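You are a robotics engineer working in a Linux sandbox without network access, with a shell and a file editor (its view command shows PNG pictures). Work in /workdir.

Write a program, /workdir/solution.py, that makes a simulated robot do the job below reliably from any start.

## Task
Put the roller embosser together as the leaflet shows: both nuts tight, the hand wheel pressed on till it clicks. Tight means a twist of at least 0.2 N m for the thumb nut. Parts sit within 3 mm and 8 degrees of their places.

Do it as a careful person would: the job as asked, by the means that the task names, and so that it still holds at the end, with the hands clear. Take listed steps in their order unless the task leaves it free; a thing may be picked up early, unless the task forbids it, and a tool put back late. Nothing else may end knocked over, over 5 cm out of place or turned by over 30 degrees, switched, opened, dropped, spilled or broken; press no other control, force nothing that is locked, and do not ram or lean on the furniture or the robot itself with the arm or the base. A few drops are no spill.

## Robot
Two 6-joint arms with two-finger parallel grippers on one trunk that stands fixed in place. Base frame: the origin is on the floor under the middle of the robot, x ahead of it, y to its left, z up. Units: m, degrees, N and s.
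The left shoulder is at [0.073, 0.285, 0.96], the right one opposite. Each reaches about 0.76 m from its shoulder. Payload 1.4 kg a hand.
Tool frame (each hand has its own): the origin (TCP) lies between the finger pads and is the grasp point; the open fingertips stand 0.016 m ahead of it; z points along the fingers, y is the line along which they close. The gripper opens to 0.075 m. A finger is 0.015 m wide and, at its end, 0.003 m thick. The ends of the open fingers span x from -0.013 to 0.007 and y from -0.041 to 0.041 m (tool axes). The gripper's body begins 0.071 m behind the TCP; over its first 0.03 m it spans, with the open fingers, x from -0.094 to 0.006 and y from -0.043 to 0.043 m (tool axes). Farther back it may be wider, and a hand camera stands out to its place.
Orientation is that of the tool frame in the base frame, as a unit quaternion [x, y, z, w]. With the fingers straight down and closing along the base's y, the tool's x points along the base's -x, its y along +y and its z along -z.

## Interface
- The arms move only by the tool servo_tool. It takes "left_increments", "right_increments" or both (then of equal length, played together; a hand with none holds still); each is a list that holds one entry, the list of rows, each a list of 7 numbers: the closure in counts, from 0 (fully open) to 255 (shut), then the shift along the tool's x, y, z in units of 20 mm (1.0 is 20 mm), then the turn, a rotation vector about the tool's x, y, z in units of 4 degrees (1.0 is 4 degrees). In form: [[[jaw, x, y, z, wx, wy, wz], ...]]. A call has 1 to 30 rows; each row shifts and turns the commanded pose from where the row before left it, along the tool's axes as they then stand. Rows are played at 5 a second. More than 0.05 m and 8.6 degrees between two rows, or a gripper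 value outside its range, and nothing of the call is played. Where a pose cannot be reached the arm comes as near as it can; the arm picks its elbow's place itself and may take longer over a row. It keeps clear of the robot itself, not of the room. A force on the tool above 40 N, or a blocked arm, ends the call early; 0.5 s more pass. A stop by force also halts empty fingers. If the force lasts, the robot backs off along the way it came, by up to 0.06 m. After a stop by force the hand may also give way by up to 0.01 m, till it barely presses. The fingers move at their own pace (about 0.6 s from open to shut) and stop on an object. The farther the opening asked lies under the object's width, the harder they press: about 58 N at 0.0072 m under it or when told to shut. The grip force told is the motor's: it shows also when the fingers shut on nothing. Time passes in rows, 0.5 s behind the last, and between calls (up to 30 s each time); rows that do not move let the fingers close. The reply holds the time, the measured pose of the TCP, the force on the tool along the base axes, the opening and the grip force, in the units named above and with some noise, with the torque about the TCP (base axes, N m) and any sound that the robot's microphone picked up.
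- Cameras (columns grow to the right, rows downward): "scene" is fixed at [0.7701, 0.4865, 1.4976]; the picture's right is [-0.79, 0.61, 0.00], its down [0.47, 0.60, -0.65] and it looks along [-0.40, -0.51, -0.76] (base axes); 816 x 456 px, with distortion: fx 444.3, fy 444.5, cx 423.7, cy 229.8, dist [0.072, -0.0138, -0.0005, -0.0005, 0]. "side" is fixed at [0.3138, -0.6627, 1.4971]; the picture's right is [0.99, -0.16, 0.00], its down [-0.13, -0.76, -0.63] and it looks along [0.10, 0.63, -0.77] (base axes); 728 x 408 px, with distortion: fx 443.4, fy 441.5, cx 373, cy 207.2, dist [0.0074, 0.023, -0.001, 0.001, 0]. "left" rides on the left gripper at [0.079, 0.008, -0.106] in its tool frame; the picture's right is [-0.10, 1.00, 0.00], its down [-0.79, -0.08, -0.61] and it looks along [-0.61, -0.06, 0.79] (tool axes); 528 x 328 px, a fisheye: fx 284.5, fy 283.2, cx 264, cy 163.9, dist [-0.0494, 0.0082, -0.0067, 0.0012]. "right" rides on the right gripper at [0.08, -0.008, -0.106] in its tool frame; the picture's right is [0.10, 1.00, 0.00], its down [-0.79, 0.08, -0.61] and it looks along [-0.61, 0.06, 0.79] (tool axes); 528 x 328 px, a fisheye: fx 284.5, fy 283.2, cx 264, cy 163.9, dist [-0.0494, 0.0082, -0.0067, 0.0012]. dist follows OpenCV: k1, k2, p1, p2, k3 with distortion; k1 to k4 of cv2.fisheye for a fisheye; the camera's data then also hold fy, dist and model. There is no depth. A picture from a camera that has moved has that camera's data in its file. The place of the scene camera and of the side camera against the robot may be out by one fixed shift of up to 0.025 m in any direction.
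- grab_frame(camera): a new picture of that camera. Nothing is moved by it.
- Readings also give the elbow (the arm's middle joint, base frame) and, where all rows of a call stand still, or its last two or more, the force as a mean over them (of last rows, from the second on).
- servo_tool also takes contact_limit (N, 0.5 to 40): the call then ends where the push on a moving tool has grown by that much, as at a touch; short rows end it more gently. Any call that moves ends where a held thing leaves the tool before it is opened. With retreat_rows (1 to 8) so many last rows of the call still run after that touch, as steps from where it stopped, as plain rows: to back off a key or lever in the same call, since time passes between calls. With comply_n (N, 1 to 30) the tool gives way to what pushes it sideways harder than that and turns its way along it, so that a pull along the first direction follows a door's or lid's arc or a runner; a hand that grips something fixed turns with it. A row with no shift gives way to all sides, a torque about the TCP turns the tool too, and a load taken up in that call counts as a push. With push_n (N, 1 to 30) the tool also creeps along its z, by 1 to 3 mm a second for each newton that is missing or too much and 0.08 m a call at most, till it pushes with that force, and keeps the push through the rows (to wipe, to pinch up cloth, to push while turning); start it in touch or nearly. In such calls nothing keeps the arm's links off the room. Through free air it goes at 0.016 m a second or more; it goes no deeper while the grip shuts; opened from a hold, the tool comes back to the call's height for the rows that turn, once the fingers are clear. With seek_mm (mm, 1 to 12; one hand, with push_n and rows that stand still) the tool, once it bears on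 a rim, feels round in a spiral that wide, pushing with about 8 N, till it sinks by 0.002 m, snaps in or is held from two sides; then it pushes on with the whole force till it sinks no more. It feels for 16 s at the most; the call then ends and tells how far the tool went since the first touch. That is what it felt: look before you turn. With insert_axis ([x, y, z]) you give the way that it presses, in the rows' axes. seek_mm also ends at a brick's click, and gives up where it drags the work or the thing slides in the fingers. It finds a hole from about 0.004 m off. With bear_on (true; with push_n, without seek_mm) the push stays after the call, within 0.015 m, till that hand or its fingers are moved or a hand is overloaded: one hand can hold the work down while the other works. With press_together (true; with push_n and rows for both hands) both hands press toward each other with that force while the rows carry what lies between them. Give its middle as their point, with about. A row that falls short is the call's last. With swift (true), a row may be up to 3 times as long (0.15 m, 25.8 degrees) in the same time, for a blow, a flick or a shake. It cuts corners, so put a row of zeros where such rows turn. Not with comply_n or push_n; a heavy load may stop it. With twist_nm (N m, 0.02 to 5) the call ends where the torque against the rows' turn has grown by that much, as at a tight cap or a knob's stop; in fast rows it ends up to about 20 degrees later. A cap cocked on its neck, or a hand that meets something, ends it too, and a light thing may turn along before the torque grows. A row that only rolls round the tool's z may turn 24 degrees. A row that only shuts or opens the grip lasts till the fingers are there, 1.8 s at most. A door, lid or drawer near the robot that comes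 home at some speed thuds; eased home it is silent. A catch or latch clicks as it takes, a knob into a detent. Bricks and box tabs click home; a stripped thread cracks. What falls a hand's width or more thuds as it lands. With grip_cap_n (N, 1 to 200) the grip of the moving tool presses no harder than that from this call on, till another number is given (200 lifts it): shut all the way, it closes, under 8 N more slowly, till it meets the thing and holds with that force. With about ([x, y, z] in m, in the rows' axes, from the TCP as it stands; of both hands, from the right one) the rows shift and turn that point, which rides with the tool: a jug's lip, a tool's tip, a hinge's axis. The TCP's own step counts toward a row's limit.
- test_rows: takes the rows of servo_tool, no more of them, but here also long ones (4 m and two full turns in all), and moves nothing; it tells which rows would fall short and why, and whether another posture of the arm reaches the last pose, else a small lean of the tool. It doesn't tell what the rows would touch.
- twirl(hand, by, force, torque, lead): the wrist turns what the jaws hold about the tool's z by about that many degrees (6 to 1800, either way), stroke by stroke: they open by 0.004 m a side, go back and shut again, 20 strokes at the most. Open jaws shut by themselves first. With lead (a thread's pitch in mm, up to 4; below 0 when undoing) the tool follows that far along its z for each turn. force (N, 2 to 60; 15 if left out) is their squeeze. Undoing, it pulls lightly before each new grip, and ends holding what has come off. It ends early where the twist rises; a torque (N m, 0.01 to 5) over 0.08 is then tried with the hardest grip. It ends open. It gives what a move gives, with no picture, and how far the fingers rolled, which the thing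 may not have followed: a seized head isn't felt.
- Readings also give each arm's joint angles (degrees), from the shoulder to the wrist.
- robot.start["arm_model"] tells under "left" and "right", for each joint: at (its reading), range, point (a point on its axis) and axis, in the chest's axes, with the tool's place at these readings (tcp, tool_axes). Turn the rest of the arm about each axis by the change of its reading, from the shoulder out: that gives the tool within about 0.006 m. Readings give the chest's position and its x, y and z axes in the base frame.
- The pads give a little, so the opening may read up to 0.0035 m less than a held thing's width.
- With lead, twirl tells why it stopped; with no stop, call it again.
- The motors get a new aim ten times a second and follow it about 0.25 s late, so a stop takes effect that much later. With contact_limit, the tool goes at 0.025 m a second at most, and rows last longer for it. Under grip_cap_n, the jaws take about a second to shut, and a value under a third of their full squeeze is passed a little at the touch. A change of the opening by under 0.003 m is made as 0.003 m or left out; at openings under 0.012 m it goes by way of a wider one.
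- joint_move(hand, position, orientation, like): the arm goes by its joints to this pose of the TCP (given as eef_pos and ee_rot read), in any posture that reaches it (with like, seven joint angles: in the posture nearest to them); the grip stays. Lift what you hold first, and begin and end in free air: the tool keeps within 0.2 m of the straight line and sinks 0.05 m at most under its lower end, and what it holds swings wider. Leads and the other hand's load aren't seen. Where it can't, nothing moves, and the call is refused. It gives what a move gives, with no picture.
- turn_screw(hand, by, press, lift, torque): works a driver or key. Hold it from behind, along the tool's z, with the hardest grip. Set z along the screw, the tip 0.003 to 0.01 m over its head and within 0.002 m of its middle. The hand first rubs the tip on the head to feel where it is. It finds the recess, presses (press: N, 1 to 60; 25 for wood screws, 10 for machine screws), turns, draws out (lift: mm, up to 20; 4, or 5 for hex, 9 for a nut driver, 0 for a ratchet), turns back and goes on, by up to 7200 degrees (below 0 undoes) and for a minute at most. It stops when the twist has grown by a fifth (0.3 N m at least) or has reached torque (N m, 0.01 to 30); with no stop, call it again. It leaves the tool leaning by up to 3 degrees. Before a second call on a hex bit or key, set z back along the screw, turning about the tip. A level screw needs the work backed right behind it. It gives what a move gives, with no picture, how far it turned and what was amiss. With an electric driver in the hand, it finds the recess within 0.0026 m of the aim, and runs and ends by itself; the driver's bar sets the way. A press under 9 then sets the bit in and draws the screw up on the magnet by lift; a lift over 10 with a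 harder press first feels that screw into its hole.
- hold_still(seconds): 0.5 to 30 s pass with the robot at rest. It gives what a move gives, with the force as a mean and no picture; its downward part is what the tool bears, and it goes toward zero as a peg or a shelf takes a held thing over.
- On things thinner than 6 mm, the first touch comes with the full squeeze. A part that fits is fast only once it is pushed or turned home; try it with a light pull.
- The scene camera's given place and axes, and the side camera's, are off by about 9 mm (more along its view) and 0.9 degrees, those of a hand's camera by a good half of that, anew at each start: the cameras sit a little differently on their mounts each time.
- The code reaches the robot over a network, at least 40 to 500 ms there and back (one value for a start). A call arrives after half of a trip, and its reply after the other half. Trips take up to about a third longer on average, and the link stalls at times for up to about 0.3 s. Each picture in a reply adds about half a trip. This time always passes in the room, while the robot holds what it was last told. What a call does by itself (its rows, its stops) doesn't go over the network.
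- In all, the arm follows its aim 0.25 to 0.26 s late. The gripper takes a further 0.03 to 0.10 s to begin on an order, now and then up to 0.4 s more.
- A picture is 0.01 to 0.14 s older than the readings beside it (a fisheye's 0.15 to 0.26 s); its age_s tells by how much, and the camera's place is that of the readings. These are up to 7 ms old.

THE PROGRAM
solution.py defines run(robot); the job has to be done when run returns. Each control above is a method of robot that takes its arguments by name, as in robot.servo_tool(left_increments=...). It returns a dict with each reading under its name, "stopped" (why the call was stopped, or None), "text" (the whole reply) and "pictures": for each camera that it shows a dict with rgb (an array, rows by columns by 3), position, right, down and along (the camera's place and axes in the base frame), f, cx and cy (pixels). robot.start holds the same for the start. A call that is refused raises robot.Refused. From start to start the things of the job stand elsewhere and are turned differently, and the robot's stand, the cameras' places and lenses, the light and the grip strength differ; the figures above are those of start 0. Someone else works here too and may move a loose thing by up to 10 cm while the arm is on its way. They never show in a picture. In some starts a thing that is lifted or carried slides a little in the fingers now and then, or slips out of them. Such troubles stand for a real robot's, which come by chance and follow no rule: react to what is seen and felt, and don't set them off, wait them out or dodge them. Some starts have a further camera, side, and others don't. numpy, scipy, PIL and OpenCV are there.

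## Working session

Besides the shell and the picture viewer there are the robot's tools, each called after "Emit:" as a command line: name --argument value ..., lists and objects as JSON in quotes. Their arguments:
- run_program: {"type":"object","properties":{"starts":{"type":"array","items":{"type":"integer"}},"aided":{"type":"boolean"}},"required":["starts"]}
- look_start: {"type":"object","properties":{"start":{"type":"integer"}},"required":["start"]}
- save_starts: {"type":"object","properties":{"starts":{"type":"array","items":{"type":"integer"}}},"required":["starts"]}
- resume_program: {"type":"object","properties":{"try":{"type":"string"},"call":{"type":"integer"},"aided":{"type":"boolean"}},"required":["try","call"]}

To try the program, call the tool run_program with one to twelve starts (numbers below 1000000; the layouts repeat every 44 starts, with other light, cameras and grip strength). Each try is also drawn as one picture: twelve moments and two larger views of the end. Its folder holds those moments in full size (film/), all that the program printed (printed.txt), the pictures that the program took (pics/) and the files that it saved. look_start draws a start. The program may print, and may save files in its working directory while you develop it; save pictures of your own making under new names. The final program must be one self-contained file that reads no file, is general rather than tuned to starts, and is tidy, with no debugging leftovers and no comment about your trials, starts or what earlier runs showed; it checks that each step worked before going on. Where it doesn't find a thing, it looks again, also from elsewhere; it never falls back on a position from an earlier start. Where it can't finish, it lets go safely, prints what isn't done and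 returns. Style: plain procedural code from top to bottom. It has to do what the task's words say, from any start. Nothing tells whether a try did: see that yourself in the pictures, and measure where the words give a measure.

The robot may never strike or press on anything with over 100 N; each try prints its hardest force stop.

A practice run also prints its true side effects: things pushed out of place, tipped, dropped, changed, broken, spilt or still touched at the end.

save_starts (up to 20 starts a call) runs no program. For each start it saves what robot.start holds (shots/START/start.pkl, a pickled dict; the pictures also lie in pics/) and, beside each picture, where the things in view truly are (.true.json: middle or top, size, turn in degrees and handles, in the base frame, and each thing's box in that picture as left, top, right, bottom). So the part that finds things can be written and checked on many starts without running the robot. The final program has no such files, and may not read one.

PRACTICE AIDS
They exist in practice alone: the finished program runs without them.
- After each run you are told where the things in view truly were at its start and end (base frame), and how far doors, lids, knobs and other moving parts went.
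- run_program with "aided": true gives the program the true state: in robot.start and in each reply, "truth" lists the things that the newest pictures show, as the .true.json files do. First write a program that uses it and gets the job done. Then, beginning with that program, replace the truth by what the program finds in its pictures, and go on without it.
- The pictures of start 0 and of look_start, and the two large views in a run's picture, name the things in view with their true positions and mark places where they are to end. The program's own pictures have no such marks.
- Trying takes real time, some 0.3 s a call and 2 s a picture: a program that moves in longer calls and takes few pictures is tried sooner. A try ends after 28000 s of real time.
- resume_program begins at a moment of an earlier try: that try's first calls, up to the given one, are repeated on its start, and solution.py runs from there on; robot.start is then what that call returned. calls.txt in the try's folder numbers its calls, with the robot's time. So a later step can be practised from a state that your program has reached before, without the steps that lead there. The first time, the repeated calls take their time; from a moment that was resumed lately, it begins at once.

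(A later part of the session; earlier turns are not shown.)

View /workdir/runs/048_start1035/film.png

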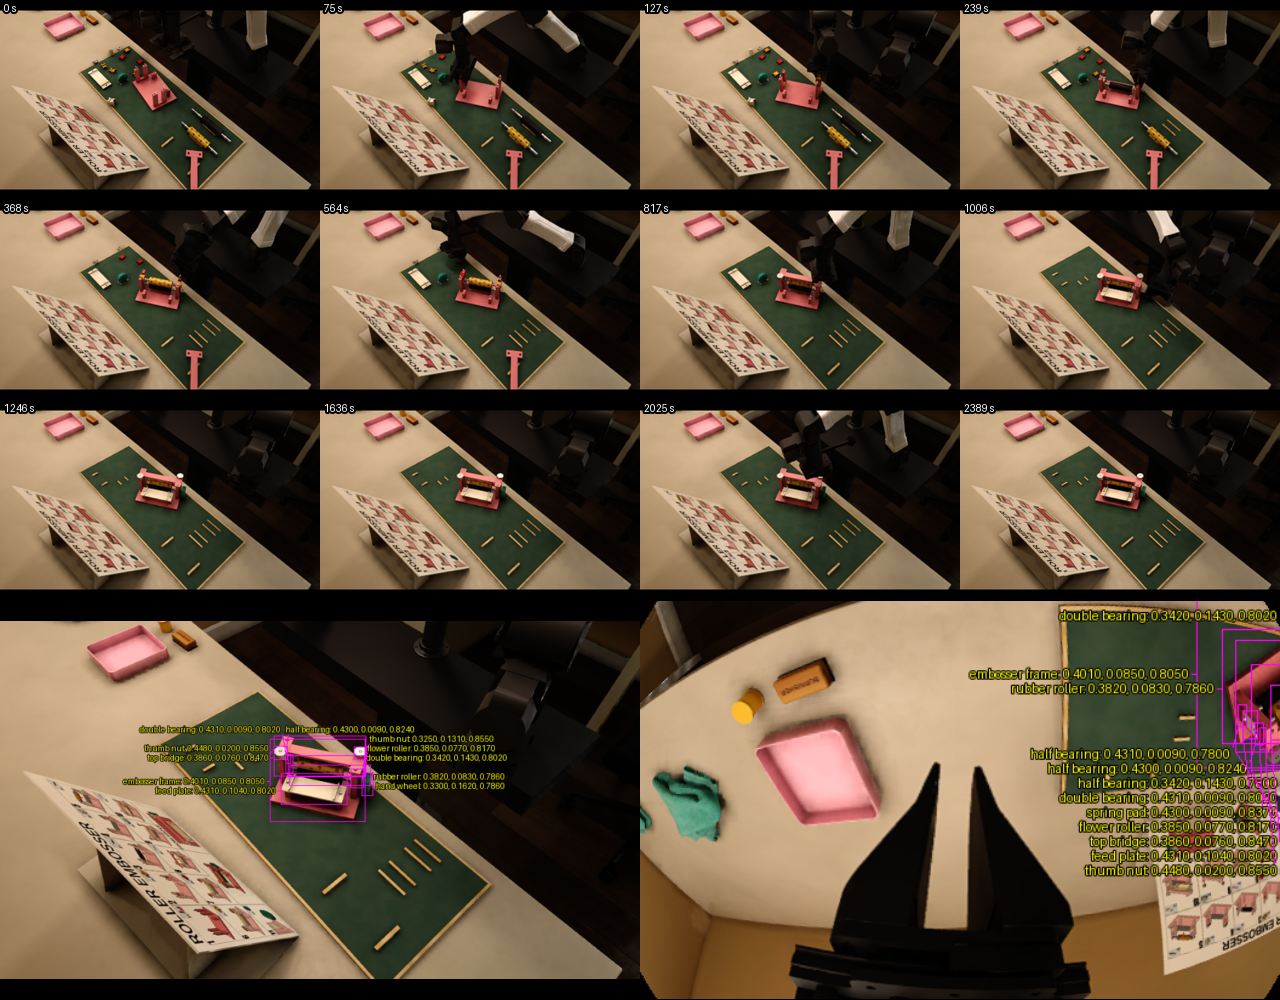

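View /workdir/runs/048_start1027/film.png

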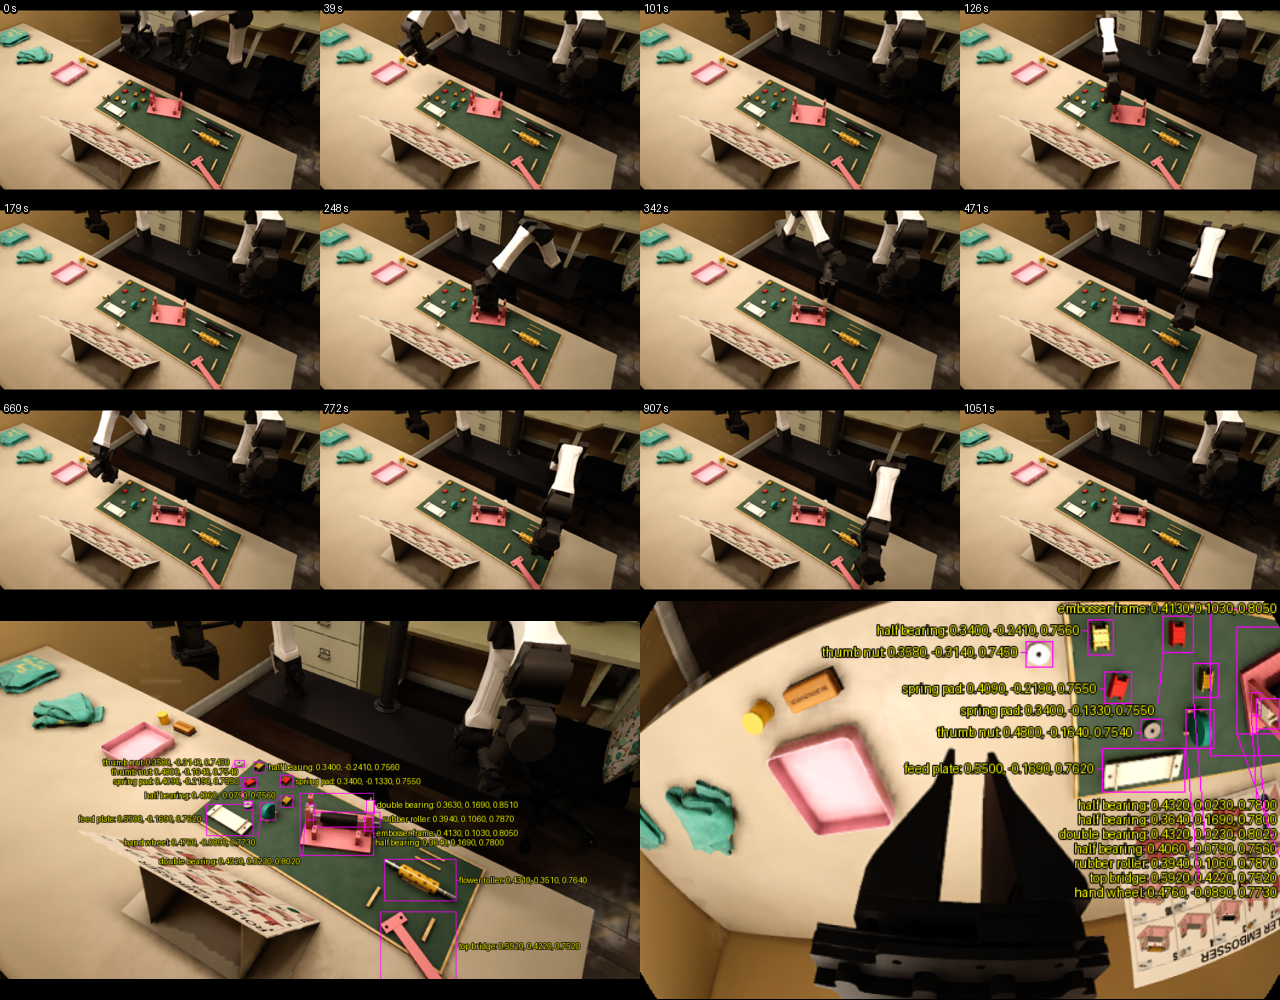

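```bash
cd /workdir; cp -r src scratch/src_bak12; cat src/n_check.py src/o_wheel.py src/p_build.py
```

```text
# ---------------------------------------------------------------- checking that a part sits

# In the frame, brass mirrors the pink round it.
COLOURS_IN_FRAME = dict(COLOURS, half=((0.6, -1.1, -0.6), (0.3, 0.3, 0.6)))
# How far (mm) before their places a nut and the hand wheel stand till they are screwed or pressed home.
STARTED_RISES = {"nut": (0.6, 6, 7.3), "wheel": (0.5, 2, 3.5, 5)}


def side_view(cell, arm, thing, earlier):
    """A slanting view of a part in the frame, from a new side that shows well how far in it is."""
    go_to_see(cell, arm, thing, guide_axes(thing["kind"]).T[2:] @ cell["frame"]["pose"][:3, :3].T, earlier)
    return look_at_frame(cell, arm)


def stuck_poses(kind, place, least):
    """Poses in the frame in which a part may have stuck on its way in: level or, if it is long, with one end up."""
    rises = np.arange(least + 3.2 * MM, entry_rise(kind, place) + 4 * MM, 2.5 * MM)
    found = [shift(*rise * guide_axes(kind)[:, 2]) @ place for rise in rises]
    if SHAPES[kind]["radius"] > 0.04:
        span = 2 * (FEED_X if kind == "feed" else SLOT_X) * MM
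        found += [shift(z=rise / 2) @ place @ turn(Y, side * np.degrees(rise / span)) for rise in rises[1:] for side in (-1, 1)]
    return found


def colour_share(views, thing, others):
    """The share of a part's visible surface that has its own colour rather than that of the frame or the mat."""
    shares = [[0.0]]
    for view in views:
        points = apply(thing["pose"], thing["shape"]["skin"])
        pixels = project(view["lens"], apply(inverse(view["camera"]), points))
        toward = unit(view["camera"][:3, 3] - points)
        facing = (thing["shape"]["normals"] @ thing["pose"][:3, :3].T * toward).sum(1) > 0.3
        shown = facing & in_picture(view, pixels) & ~hidden(view, points + 0.5 * MM * toward, others + [thing])
        features = sample(colour_features(view), pixels)[shown]
        rivals = 0.3 + bell(features, *COLOURS["mat"]) + bell(features, *COLOURS["frame"])
        shares.append(bell(features, *COLOURS_IN_FRAME[thing["kind"]]) > rivals)
    return np.concatenate(shares).mean()


def fit_in_frame(cell, views, thing, poses):
    """The part's best fit close to one of these poses in the frame, marked with whether the views bear it out."""
    kind, others = thing["kind"], [other for other in cell["things"] if other is not thing]
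    spread = spread_of((2 * MM if kind in ROLLERS else 0.6 * MM, 0.6 * MM, 0.5 * MM), 0.8, cell["frame"]["pose"][:3, :3])
    guesses = [make_thing(kind, cell["frame"]["pose"] @ where, spread) for where in poses]
    for guess in guesses:
        adjust(views, [guess], (3, 2, 2), others)
    best = max(guesses, key=lambda guess: guess["support"])
    coloured = colour_share(views, best, others) > 0.5
    best["there"] = best["support"] > 0.17 and coloured or best["support"] > 0.26 and kind not in SLIDERS
    return best


def note_stuck(cell, thing, where):
    """Notes that a part is in the frame at this pose and has to come out again."""
    thing["seat"], thing["pose"] = {"pose": inverse(cell["frame"]["pose"]) @ where, "stuck": True}, where


def sits(cell, arm, thing, place, started=False):
    """Whether a part is in its place, or just started on its stud or stub. If it isn't, notes where it is stuck, or looks for it."""
    kind, views = thing["kind"], []
    rises = np.array(STARTED_RISES[kind] if started else (0, 1.3)) * MM
    thing["seat"], thing["pose"] = place, cell["frame"]["pose"] @ place["pose"]
    for lead in (0.06, 0.04, 0.0):
        views.append(side_view(cell, arm, thing, views))
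        seated = fit_in_frame(cell, views, thing, [shift(*rise * guide_axes(kind)[:, 2]) @ place["pose"] for rise in rises])
        stuck = fit_in_frame(cell, views, thing, stuck_poses(kind, place["pose"], rises[-1]))
        if seated["there"] and (seated["support"] > stuck["support"] + lead or not stuck["there"]):
            return True
    if stuck["there"]:
        note_stuck(cell, thing, stuck["pose"])
    else:
        look_for(cell, thing)
    return False


# ---------------------------------------------------------------- pressing the hand wheel home

CLAMP_OPEN = 0.066
CLAMP_BACK = shift(z=-0.022)


def clamp_poses():
    """Tool poses in the frame that have one fingertip behind the post and the other on the face of the hand wheel."""
    found = []
    for tilt, y, z in ((24, 34, 37), (31, 31.5, 42), (40, 29, 43)):
        along = -spin(np.radians(-tilt) * X) @ Z
        found.append(pose(np.transpose([np.cross(-X, along), -X, along]), np.array([92.5, y, z]) * MM - 0.016 * along))
    return np.array(found)


def clamp_costs(cell, where):
    """For each arm and clamping pose, what it costs with the frame at that pose."""
    tools = where @ clamp_poses()
    crowded = [needed_rise(tool @ CLAMP_BACK, CLAMP_OPEN, [STAND], Z, 4 * MM) > 0 for tool in tools]
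    return reach_costs(cell, tools) + np.where(crowded, np.inf, 0)


def press_wheel(cell, attempt):
    """Squeezes the hand wheel onto its stub, against the post, in another way at each attempt. Returns whether it has clicked home."""
    costs = clamp_costs(cell, cell["frame"]["pose"])
    if not np.isfinite(costs.min()):
        raise Trouble("the hand wheel can't be reached for pressing")
    side, choice = np.unravel_index(np.argsort(costs, None)[attempt % (costs < costs.min() + 25).sum()], costs.shape)
    arm, clamp = cell["arms"][side], shift(y=-0.4 * attempt * MM) @ clamp_poses()[choice]
    park(cell, other_arm(cell, arm))
    arm["asked"] = CLAMP_OPEN
    travel(cell, arm, cell["frame"]["pose"] @ shift(z=0.06) @ clamp @ CLAMP_BACK)
    look_at_frame(cell, arm)
    tool = cell["frame"]["pose"] @ clamp
    settle_at(cell, arm, shift(z=0.05) @ tool @ CLAMP_BACK, 1.5 * MM, 2)
    settle_at(cell, arm, tool @ CLAMP_BACK, 1.5 * MM, 2)
    advance(cell, arm, tool, 0.04)
    settle_at(cell, arm, tool, 1.5 * MM, 2)
    set_opening(cell, arm, 0.0)
    if not cell["clicked"]:
        tips = apply(arm["aim"], 0.012 * Z)
        rocking = [nudged(arm["aim"], np.r_[np.zeros(3), np.radians(degrees) * Z], tips) for degrees in (2, 4, 0, -2, -4, 0)]
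        play(cell, [(arm, rocking)])
    let_go(cell, arm, CLAMP_OPEN, tool[:3, :3] @ CLAMP_BACK[:3, 3])
    return cell["clicked"]


# ---------------------------------------------------------------- the assembly, step by step

def candidates(cell, kind):
    """The parts of a kind that may go in next: one that is stuck on its way in, or else the loose ones."""
    things = [thing for thing in cell["things"] if thing["kind"] == kind]
    return [thing for thing in things if thing["seat"] and "stuck" in thing["seat"]] or [thing for thing in things if not thing["seat"]]


def next_move(cell, place):
    """The next move that brings a part nearer to this place. Where there is none, looks again, makes room and sets the frame right."""
    for attempt in range(6):
        if not candidates(cell, place["kind"]):
            search(cell, place["kind"])
        things = candidates(cell, place["kind"])
        if not things:
            raise Trouble("no " + place["name"] + " was found")
        plan = plan_move(cell, things, cell["frame"]["pose"] @ place["pose"])
        if plan:
            return plan
        if attempt == 3:
            bring_frame(cell)
        elif attempt in (0, 2):
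            cell["mirages"].append(things[0]["pose"][:3, 3])
            look_for(cell, things[0])
        elif attempt < 5:
            make_room(cell, things[0])
    raise Trouble("the " + place["name"] + " can't be taken where it lies")


def make_move(cell, plan, place):
    """Takes the part, and lays it down anew or puts it in. Returns whether it may now be in its place."""
    arm, thing = plan["arm"], plan["thing"]
    try:
        if not pick_up(cell, plan):
            return bool(thing["seat"])
        if plan["final"] and put_in(cell, plan, place["pose"]):
            return True
        set_down(cell, arm, None if plan["final"] else plan["release"])
    except Slip:
        let_go(cell, arm, plan["opening"], 0.02 * Z)
        if np.linalg.norm((thing["pose"] - cell["frame"]["pose"] @ place["pose"])[:2, 3]) < 0.03:
            return True
        look_for(cell, thing)
        return False
    if plan["final"]:
        find_frame(cell)
        bring_frame(cell)
    return False


def make_tight(cell, arm, nut, place):
    """Screws a nut down till it is tight and seen to be down. Returns False if it is not on its stud or has to come off again."""
    if not sits(cell, arm, nut, place, True):
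        return False
    nut["turns"] = 0.0
    for attempt in range(10):
        arm, tight = screw_down(cell, nut, attempt > 0)
        down = sits(cell, arm, nut, place)
        if down and tight:
            return True
        if not among(nut, cell["things"]):
            return False
        if down and nut["turns"] > 12:
            # A nut that spins freely on the bridge is upside down.
            note_stuck(cell, nut, nut["pose"] @ TURNED_OVER["nut"])
            return False
        nut["seat"] = place
    raise Trouble("a thumb nut did not get tight")


def make_click(cell, arm, wheel, place):
    """Presses the hand wheel till it is heard to click. Returns False if it is not on its stub."""
    wheel["seat"], wheel["pose"] = place, cell["frame"]["pose"] @ place["pose"]
    for attempt in range(8):
        if attempt in (2, 5) and not sits(cell, arm, wheel, place, True):
            return False
        if cell["clicked"] or press_wheel(cell, attempt):
            return True
    raise Trouble("the hand wheel did not click home")


def fit_part(cell, place):
    """Brings a part to its place in the frame and makes sure of it there, beginning anew after a mishap."""
    make_sure = {"nut": make_tight, "wheel": make_click}.get(place["kind"], sits)
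    for arm in cell["arms"]:
        arm["shunned"] = []
    for _ in range(16):
        plan, cell["clicked"] = next_move(cell, place), False
        if make_move(cell, plan, place) and make_sure(cell, plan["arm"], plan["thing"], place):
            return
    raise Trouble("the " + place["name"] + " did not go in")


def clear_hands(cell):
    """Lays down what a hand still holds, and takes both hands away from the work."""
    for arm in cell["arms"]:
        try:
            if arm["held"]:
                set_down(cell, arm)
        except Slip:
            let_go(cell, arm, arm["way back"]["opening"], 0.02 * Z)
        park(cell, arm)


def run(robot):
    cell, done = make_cell(robot), 0
    try:
        survey(cell)
        bring_frame(cell)
        for place in SEATS:
            fit_part(cell, place)
            done += 1
    except (Trouble, robot.Refused) as trouble:
        print("Stopped:", trouble)
        print("Not done:", ", ".join(place["name"] for place in SEATS[done:]))
    if cell["mat"]:
        clear_hands(cell)
```

```bash
cd /workdir; cat src/l_handle.py src/m_seat.py; cat runs/048_start1027/printed.txt; cat runs/048_start1035/printed.txt
```

```text
# ---------------------------------------------------------------- taking a part and setting it down

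# A held part's blurred outline makes it seem nearer to the camera by this much.
SEEN_NEARER = 1.1 * MM


def advance(cell, arm, tool, speed=0.08, share=1.0):
    """Moves the command by what lies between the tool and a pose, so that the arm's present lag is made up for."""
    step = share * gap(arm["read"], reading_for(arm, tool))
    play(cell, [(arm, line(arm["aim"], nudged(arm["aim"], step), speed))])


def settle_at(cell, arm, tool, tolerance=0.8 * MM, tries=3):
    for _ in range(tries):
        distance, angle = apart(tool_now(arm), tool)
        if distance > tolerance or angle > 0.8:
            advance(cell, arm, tool, share=0.85)


def fit_near(cell, view, thing):
    """A copy of a loose part, fitted to a close view and appraised."""
    kind, guesses, others = thing["kind"], [], [other for other in cell["things"] if other is not thing]
    study_colours(cell, view, thing)
    for look_alike in [np.eye(4)] + [turn(X, 180)] * (kind == "half"):
        spread = spread_of((3.5 * MM, 3.5 * MM, 1.5 * MM), (1.5, 1.5, 6 if kind in SLIDERS else 1.5))
        guess = make_thing(kind, thing["pose"] @ look_alike, spread)
        search_thing([view], guess, others)
        settle(cell, [view], guess, others, (4, 3, 2))
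        guesses.append(guess)
    if (thing["unsure"] or max(guess["support"] for guess in guesses) < LEAST_SUPPORT[kind] + 0.12) and SHAPES[kind]["radius"] < 0.04:
        turns = [pose(cell["mat"]["pose"][:3, :3]) @ one for one in orientations(kind)]
        guesses += filter(None, [fit_at(cell, [view], [evidence(view, kind)], kind, thing["pose"][:3, 3], turns, others, 0.014)])
    best = max(guesses, key=merit)
    appraise([view], best, others)
    if kind == "half":
        best["pose"] = with_groove(view, best["pose"], thing["pose"])
    else:
        best["pose"] = min((best["pose"] @ same for same in LOOK_ALIKES[kind]), key=lambda one: apart(one, thing["pose"])[1])
    return best


def refit(cell, view, thing):
    """Fits a loose part to a close view. Returns whether it is still about there."""
    align(cell, view, thing)
    best = fit_near(cell, view, thing)
    if thing["kind"] in PLATES and not borne_out(best, True):
        # Far out on the mat, the plate itself may be needed to tell where the camera is.
        align(cell, view)
        best = fit_near(cell, view, thing)
    there = borne_out(best, not thing["unsure"])
    thing.update(pose=best["pose"], unsure=False)
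    return there


def edges_from(cell, arm, tool, thing):
    """The edges of a thing that the hand's camera would show with the tool at this pose."""
    view = dict(cell["blank view"], arm=arm, camera=tool @ arm["mount"], opening=arm["asked"])
    return edges_of(view, thing, *visible_outline(view, thing, cell["things"]))


def go_to_see(cell, arm, thing, ways, earlier=()):
    """Takes the hand to a new side from which its camera shows well where a thing is along these directions."""
    choices = []
    for aside in range(-90, 91, 30):
        for tilt in (10, 30):
            tool, cost = viewpoint(cell, arm, thing["pose"][:3, 3], 0.16 + thing["shape"]["radius"], aside, tilt)
            edges, camera = edges_from(cell, arm, tool, thing), tool @ arm["mount"]
            shown = (edges["length"] @ np.abs(edges["slope"] @ (ways @ camera[:3, :3]).T)).min() * MM
            repeats = sum(apart(camera, other["camera"])[1] < 25 for other in earlier)
            choices.append((np.log(shown + 1) - 0.01 * cost - 0.002 * apart(tool_now(arm), tool)[1] - 2 * repeats, tool))
    travel(cell, arm, max(choices, key=lambda choice: choice[0])[1])


def grasp_pose(plan):
    """The planned grasp on the part as it is now known."""
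    return plan["thing"]["pose"] @ plan["symmetry"] @ plan["grasp"] @ plan["skew"]


def hover_over(cell, plan):
    """Brings the open fingers over the part and looks at it, from elsewhere if they hide it. Returns whether it is there."""
    arm, thing = plan["arm"], plan["thing"]
    park(cell, other_arm(cell, arm))
    arm["asked"] = max(plan["opening"], 0.04)
    screened = not thing["seat"] and edges_from(cell, arm, hover_pose(grasp_pose(plan)), thing)["length"].sum() < 130
    if screened:
        go_to_see(cell, arm, thing, np.array([X, Y]))
        if not refit(cell, take_view(cell, arm), thing):
            return False
    travel(cell, arm, hover_pose(grasp_pose(plan)))
    if thing["seat"]:
        return look_at_frame(cell, arm)["frame seen"]
    if screened:
        align(cell, take_view(cell, arm))
    return screened or refit(cell, take_view(cell, arm), thing)


def take(cell, plan):
    """Closes the fingers on the part and lifts it. Returns whether it is in the hand."""
    arm, thing, tool = plan["arm"], plan["thing"], grasp_pose(plan)
    arm["asked"] = plan["opening"]
    advance(cell, arm, tool @ shift(z=-APPROACH))
    settle_at(cell, arm, tool @ shift(z=-APPROACH), 1.2 * MM, 2)
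    above = arm["aim"]
    advance(cell, arm, tool)
    settle_at(cell, arm, tool, 1.2 * MM, 1)
    held_up = (inverse(tool) @ tool_now(arm))[2, 3] < -8 * MM
    if held_up:
        play(cell, [(arm, line(arm["aim"], above))])
    else:
        set_opening(cell, arm, 0.0)
    if held_up or not grips(arm, plan["width"]):
        thing.update(unsure=True, misses=thing["misses"] + 1)
        arm["shunned"].append(tool)
        let_go(cell, arm, plan["opening"], -APPROACH * tool[:3, 2])
        return False
    arm["in hand"] = arm["as taken"] = squared_up(inverse(tool_now(arm)) @ thing["pose"] @ plan["symmetry"], inverse(plan["grasp"]))
    arm["way back"] = {"held": tool_now(arm) @ arm["in hand"], "pose": thing["pose"], "rise": 0.0, "opening": plan["opening"]}
    arm["held"], arm["width"], seat_before, below = thing, plan["width"], thing["seat"], arm["aim"]
    thing.update(seat=None, misses=0)
    for lift, free_load in ((0.03, 5), (0.015, 9)):
        advance(cell, arm, shift(z=lift) @ tool_now(arm))
        if not seat_before or -cell["reply"][arm["hand"] + "_wrist_force"][2] < free_load:
            return True
    # The part is fast in the frame, which would come along with it.
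    play(cell, [(arm, line(arm["aim"], below, 0.04))])
    let_go(cell, arm, plan["opening"], -APPROACH * tool[:3, 2])
    thing["seat"] = seat_before
    return False


def squared_up(in_hand, planned):
    """The pose in the hand that the closing fingers leave: as planned, but for what can slide between flat pads."""
    return nudged(planned, gap(planned, in_hand) * (1, 0, 1, 0, 1, 0))


def let_go(cell, arm, opening, away):
    """Opens the fingers, draws the hand back so far, and raises it clear of everything."""
    arm["held"] = None
    set_opening(cell, arm, opening)
    back = shift(*away) @ tool_now(arm)
    way = [reading_for(arm, tool) for tool in (back, shift(z=needed_lift(cell, arm, back)) @ back)]
    way = [nudged(arm["aim"], gap(arm["read"], reading)) for reading in way]
    play(cell, [(arm, line(arm["aim"], way[0], 0.06) + line(way[0], way[1], 0.12))])


def move_frame(cell, where):
    """Notes a new pose of the frame, with all that is in it."""
    for thing in cell["things"]:
        if thing["seat"]:
            thing["pose"] = where @ thing["seat"]["pose"]
    cell["frame"]["pose"] = where


def fit_held(cell, view):
    """Fits the pose in the hand of what the hand holds: as it was taken, or slid in the fingers if that fits clearly better."""
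    arm = view["arm"]
    tool, guesses = tool_now(arm), []
    others = [thing for thing in cell["things"] if thing is not arm["held"]]
    swivel = 1.2 if arm["held"]["kind"] in SMALL else 4
    for slide in (1, 3.5):
        spread = spread_of(np.array([1.5 * slide, 0.6, 1.2 * slide]) * MM, (1.2, swivel * slide, 1.2), tool[:3, :3])
        guess = make_thing(arm["held"]["kind"], tool @ arm["in hand"], spread)
        guess["expected"] = tool @ arm["as taken"]
        search_thing([view], guess, others)
        adjust([view], [guess], (4, 3, 3, 2, 2), others)
        guesses.append(guess)
    slid = merit(guesses[1]) > 1.5 * max(merit(guesses[0]), 0) + 15
    best = guesses[1] if slid else guesses[0]
    if best["seen"] > 80:
        arm["in hand"] = inverse(tool) @ shift(*SEEN_NEARER * unit((best["pose"] - view["camera"])[:3, 3])) @ best["pose"]
        arm["as taken"] = arm["in hand"] if slid else arm["as taken"]
    arm["held"]["pose"] = tool @ arm["in hand"]


def set_down(cell, arm, release=None):
    """Lays the held part down as planned or, without a plan or if the arm doesn't get there, where that is easy."""
    for release in (release, None):
        release = release or plan_return(cell, arm)
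        thing, end = arm["held"], shift(z=release["rise"]) @ release["held"]
        if travel(cell, arm, shift(z=0.02) @ end @ inverse(arm["in hand"])):
            break
    view = take_view(cell, arm)
    align(cell, view, thing)
    fit_held(cell, view)
    settle_at(cell, arm, shift(z=0.008) @ end @ inverse(arm["in hand"]), 1.5 * MM)
    advance(cell, arm, shift(z=-2.5 * MM) @ end @ inverse(arm["in hand"]), 0.03)
    let_go(cell, arm, release["opening"], -0.025 * tool_now(arm)[:3, 2])
    thing["pose"], thing["unsure"] = release["pose"], apart(release["pose"], release["held"])[1] > 5


def look_for(cell, thing):
    """Forgets where a part was and looks for it, beginning there."""
    forget(cell, thing)
    search(cell, thing["kind"], thing["pose"][:3, 3] * (1, 1, 0) + cell["mat"]["pose"][2, 3] * Z)


def pick_up(cell, plan):
    """Looks at the part, and takes it if it lies as planned. Returns whether it is in the hand."""
    thing, before = plan["thing"], plan["thing"]["pose"]
    there = hover_over(cell, plan)
    distance, angle = apart(before, thing["pose"])
    if there and distance < 0.008 and angle < 10 and take(cell, plan):
        return True
    if not there or thing["misses"] > 1 and not thing["seat"]:
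        cell["mirages"] += [before[:3, 3], thing["pose"][:3, 3]]
        look_for(cell, thing)
    return False


def lay_aside(cell, thing, avoid):
    """Moves a part to a free spot that is clear of the things to be avoided."""
    for _ in range(4):
        plan = among(thing, cell["things"]) and plan_aside(cell, thing, avoid)
        try:
            if plan and pick_up(cell, plan):
                set_down(cell, plan["arm"], plan["release"])
                return
        except Slip:
            let_go(cell, plan["arm"], plan["opening"], 0.02 * Z)
            look_for(cell, thing)


def make_room(cell, thing):
    """Moves the nearest loose part, if it may be in the hand's way, to about half the frame's length from this one."""
    points = apply(thing["pose"], thing["shape"]["points"])
    gaps = [(distance_to(other["shape"]["pieces"], apply(inverse(other["pose"]), points)).min(), other)
            for other in loose_parts(cell) if other is not thing]
    for room, other in sorted(gaps, key=lambda entry: entry[0])[:1]:
        if room < 0.06:
            lay_aside(cell, other, [make_thing("frame", shift(*thing["pose"][:3, 3]) @ pose(cell["mat"]["pose"][:3, :3]))])


def look_at_frame(cell, arm):
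    """Takes a view and fits the frame, the hand's place and the pose of what it holds. Returns the view."""
    view = take_view(cell, arm)
    frame = make_thing("frame", cell["frame"]["pose"], spread_of((2.5 * MM, 2.5 * MM, 0.01 * MM), (0.01, 0.01, 1)))
    others = [thing for thing in cell["things"] if thing is not cell["frame"]]
    view["camera"] = tool_now(arm) @ arm["mount"]
    frame = fit_camera(view, [frame], others, (4, 3, 3, 2, 2), 0.38)[0]
    view["frame seen"] = frame["support"] > LEAST_SUPPORT["frame"] or frame["seen"] < 150
    if view["frame seen"]:
        move_frame(cell, frame["pose"])
        arm["beyond"] = gap(true_tool(arm, arm["read"]), view["camera"] @ inverse(arm["mount"]))
    view["camera"] = tool_now(arm) @ arm["mount"]
    if arm["held"]:
        fit_held(cell, view)
    return view


# ---------------------------------------------------------------- putting parts into the frame

# How far a nut slides onto its stud before the thread takes it.
NUT_LEAD_IN = 4 * MM
# Where a part is first held and looked at (mm): so far beside its way in, and so far before it would touch.
FIRST_HOVER = {"feed": (0, -15, 15), "wheel": (0, 0, 40)}
# How far short of its place a part may be let go; the others slide home by themselves once they are guided.
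MOST_SHORT = {"bridge": 4 * MM, "feed": 4 * MM, "wheel": 6 * MM}
# Spots at which a part is tried (mm), along and across the camera's line of sight; distances along it are seen less well.
TRIAL_SPOTS = [(0, 0), (1.5, 0), (-1.3, 0), (3, 0), (0.7, 1.3), (0.7, -1.3), (-2.7, 0), (0.4, 0),
               (2.2, 1.3), (2.2, -1.3), (4.4, 0), (-0.8, 1.3), (-0.8, -1.3), (0.7, 2.6), (0.7, -2.6), (1, 0)]


def guide_axes(kind):
    """Two directions across the way on which a part goes in, and the direction that it comes from, in the frame's axes."""
    return np.transpose([Y, Z, X]) if kind == "wheel" else np.eye(3)


def tool_for(cell, arm, place, rise, aside=(0, 0)):
    """The tool pose that has the held part so far off a place given in the frame's own axes."""
    return cell["frame"]["pose"] @ shift(*guide_axes(arm["held"]["kind"]) @ np.r_[aside, rise]) @ place @ inverse(arm["in hand"])


def offset_now(cell, arm, place):
    """From a place in the frame to the held part, along its guide axes."""
    return (apply(inverse(cell["frame"]["pose"]), arm["held"]["pose"][:3, 3]) - place[:3, 3]) @ guide_axes(arm["held"]["kind"])


def steer(cell, arm, place, shifts, speed=0.04):
    """Takes the command through these shifts along the held part's guide axes. Returns the part's offset after that."""
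    axes = cell["frame"]["pose"][:3, :3] @ guide_axes(arm["held"]["kind"])
    aims = [arm["aim"]] + [shift(*axes @ one) @ arm["aim"] for one in shifts]
    play(cell, [(arm, [step for a, b in zip(aims, aims[1:]) for step in line(a, b, speed)])])
    return offset_now(cell, arm, place)


def ring(radius):
    """Shifts that go once round and back to the middle."""
    return [radius * spin(angle * Z) @ X for angle in np.arange(7) * np.pi / 3] + [np.zeros(3)]


def enter(cell, arm, place, entry, aside):
    """Lowers the held part in small steps, keeping it in line, and feels round where it rests. Returns the rise that it gets to."""
    offsets = [offset_now(cell, arm, place)]
    while offsets[-1][2] > entry - 2 * MM and len(offsets) < 14:
        offsets.append(steer(cell, arm, place, [np.r_[0.6 * (aside - offsets[-1][:2]), -3.5 * MM]]))
        span = 2 if offsets[-1][2] < entry + 4 * MM else 4
        if len(offsets) > span and offsets[-1 - span][2] - offsets[-1][2] < 2 * MM:
            break
    for radius in (4 * MM, 6 * MM):
        if offsets[-1][2] > entry - 2 * MM:
            offsets.append(steer(cell, arm, place, ring(radius)))
    return offsets[-1][2]


def slide_down(cell, arm, place, goal, lean=0.0):
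    """Slides the guided part down to a rise, leaning so far along the first guide axis. Returns the rise that it gets to."""
    level = rise = offset_now(cell, arm, place)[2]
    lowest, stalls = goal - (4 if goal > 1.5 * MM else 6) * MM, 0
    while rise > goal + 1.5 * MM and stalls < (2 if rise < goal + 8 * MM else 4):
        step, before = np.array([lean, 0, max(level - 18 * MM, rise - 20 * MM, lowest) - level]), rise
        level, lean = level + step[2], 0.0
        rise = steer(cell, arm, place, [step + aside for aside in ring(stalls * 2.5 * MM)] if stalls else [step], 0.045)[2]
        stalls += before - rise < 1.5 * MM or level <= lowest
    return rise


def slip_past_collar(cell, arm, place, goal):
    """A bearing may land on the collar of the roller under it: then it drags the roller inward and comes down again."""
    outward, rise = np.sign(place[0, 3]) * X, offset_now(cell, arm, place)[2]
    for attempt in range(3):
        if rise > goal + 3.5 * MM or rise > 3.3 * MM and attempt == 0:
            dragging = [-4 * Z, -4 * Z - 13 * outward, 13 * Z - 4 * outward, 13 * Z + 2 * outward, np.zeros(3)]
            rise = steer(cell, arm, place, np.array(dragging) * MM)[2]
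    return rise


def entry_rise(kind, place):
    """The rise over its place at which a part comes level with the top of the posts or pins, or with the end of the stub."""
    if kind == "wheel":
        return 14 * MM
    top = {"bridge": STUD_TOP, "nut": STUD_TOP, "feed": FEED_PIN_TOP}.get(kind, POST_TOP) * MM
    return top - (place[2, 3] - COLLAR if kind in ROLLERS else apply(place, SHAPES[kind]["corners"])[:, 2].min())


def near_hole(arm):
    """The held feed plate's hole that is next to the fingers, in the plate's own axes."""
    return FEED_X * MM * np.sign(inverse(arm["in hand"])[0, 3]) * X


def tipped(arm, place, degrees):
    """The feed plate's place, turned about its near hole so that the far end is up."""
    return place @ nudged(np.eye(4), np.r_[0, 0, 0, np.radians(degrees) * np.cross(Z, unit(near_hole(arm)))], near_hole(arm))


def swing_onto_pin(cell, arm, place):
    """With the feed plate's near hole on its pin, lowers the far end and swings it to and fro over the other pin."""
    levelling = gap(arm["held"]["pose"], cell["frame"]["pose"] @ tipped(arm, place, -1))[3:]
    pivot = apply(arm["aim"] @ arm["in hand"], near_hole(arm))
    aims = [arm["aim"]] + [nudged(arm["aim"], np.r_[-7 * MM * Z, levelling + np.radians(swing) * Z], pivot) for swing in (0, 3, -3, 2, 0)]
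    play(cell, [(arm, [step for a, b in zip(aims, aims[1:]) for step in line(a, b, 0.03, 1.2)])])


def line_up(cell, arm, place, rise, aside=(0, 0)):
    """Brings the held part to rest over its place, looking again after each long correction. Returns whether that is in sight and reach."""
    for _ in range(3):
        view = look_at_frame(cell, arm)
        tool = tool_for(cell, arm, place, rise, aside)
        if not view["frame seen"] or joint_room(arm, tool) < -6:
            return False
        distance, angle = apart(tool_now(arm), tool)
        settle_at(cell, arm, tool, 1.2 * MM, 2)
        if distance < 0.015 and angle < 3:
            break
    return True


def bring_home(cell, arm, place, entry, goal):
    """Takes a part that seems to have found its way in down to a rise. Returns whether it got far enough to be let go."""
    kind = arm["held"]["kind"]
    over_roller = kind == "double" or kind == "half" and place[2, 3] > 0.05
    far_enough = MOST_SHORT.get(kind, max(goal + 3.5 * MM, entry - 8 * MM))
    if kind == "feed":
        swing_onto_pin(cell, arm, place)
    if slide_down(cell, arm, place, goal, 3 * MM * np.sign(place[0, 3]) * over_roller) < far_enough and over_roller:
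        slip_past_collar(cell, arm, place, goal)
    if kind == "wheel":
        look_at_frame(cell, arm)
    return offset_now(cell, arm, place)[2] < far_enough


def feel_way_in(cell, arm, place, entry, goal):
    """Tries the held part at its place and at spots round it, till it is guided and goes home. Returns whether it did."""
    kind, rim = arm["held"]["kind"], entry
    entering = tipped(arm, place, 3) if kind == "feed" else place
    sight = unit((arm["held"]["pose"] - tool_now(arm) @ arm["mount"])[:3, 3] @ cell["frame"]["pose"][:3, :3] @ guide_axes(kind)[:, :2])
    for along, across in TRIAL_SPOTS:
        aside = (along * sight + across * sight[::-1] * (-1, 1)) * MM
        if not line_up(cell, arm, entering, rim + 7 * MM, aside):
            break
        rise = enter(cell, arm, entering, rim, aside)
        if rise < rim - 2 * MM and bring_home(cell, arm, place, entry, goal):
            return True
        rim = max(entry, min(rise, entry + 3 * MM))
        settle_at(cell, arm, tool_for(cell, arm, entering, rim + 11 * MM), 4 * MM, 2)
        if kind == "nut" and offset_now(cell, arm, place)[2] < rise + 2.5 * MM:
            # It doesn't come up under a light pull, so the thread has taken it.
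            steer(cell, arm, place, [-0.015 * Z])
            return True
    return False


def put_in(cell, plan, seat_pose):
    """Puts the held part into its place and lets it go. Returns whether it did."""
    arm, kind = plan["arm"], plan["thing"]["kind"]
    place = seat_pose @ plan["release"]["symmetry"]
    entry, hover = entry_rise(kind, place), np.array(FIRST_HOVER.get(kind, (0, 0, 15))) * MM
    travel(cell, arm, tool_for(cell, arm, place, entry + hover[2], hover[:2]))
    if kind in ROLLERS:
        if not line_up(cell, arm, place, entry + 5 * MM):
            return False
        entry = COLLAR - 2 * MM
        advance(cell, arm, tool_for(cell, arm, place, entry + 14 * MM), 0.05)
    if not feel_way_in(cell, arm, place, entry, {"nut": entry - NUT_LEAD_IN, "wheel": 2 * MM}.get(kind, plan["release"]["rise"])):
        arm["shunned"].append(tool_now(arm))
        return False
    let_go(cell, arm, plan["release"]["opening"], 0.02 * Z)
    return True
Stopped: no double bearing was found
Not done: double bearing, flower roller, upper half bearing, upper half bearing, spring pad, spring pad, top bridge, thumb nut, thumb nut, feed plate, hand wheel
Stopped: the hand wheel did not go in
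Not done: hand wheel
```

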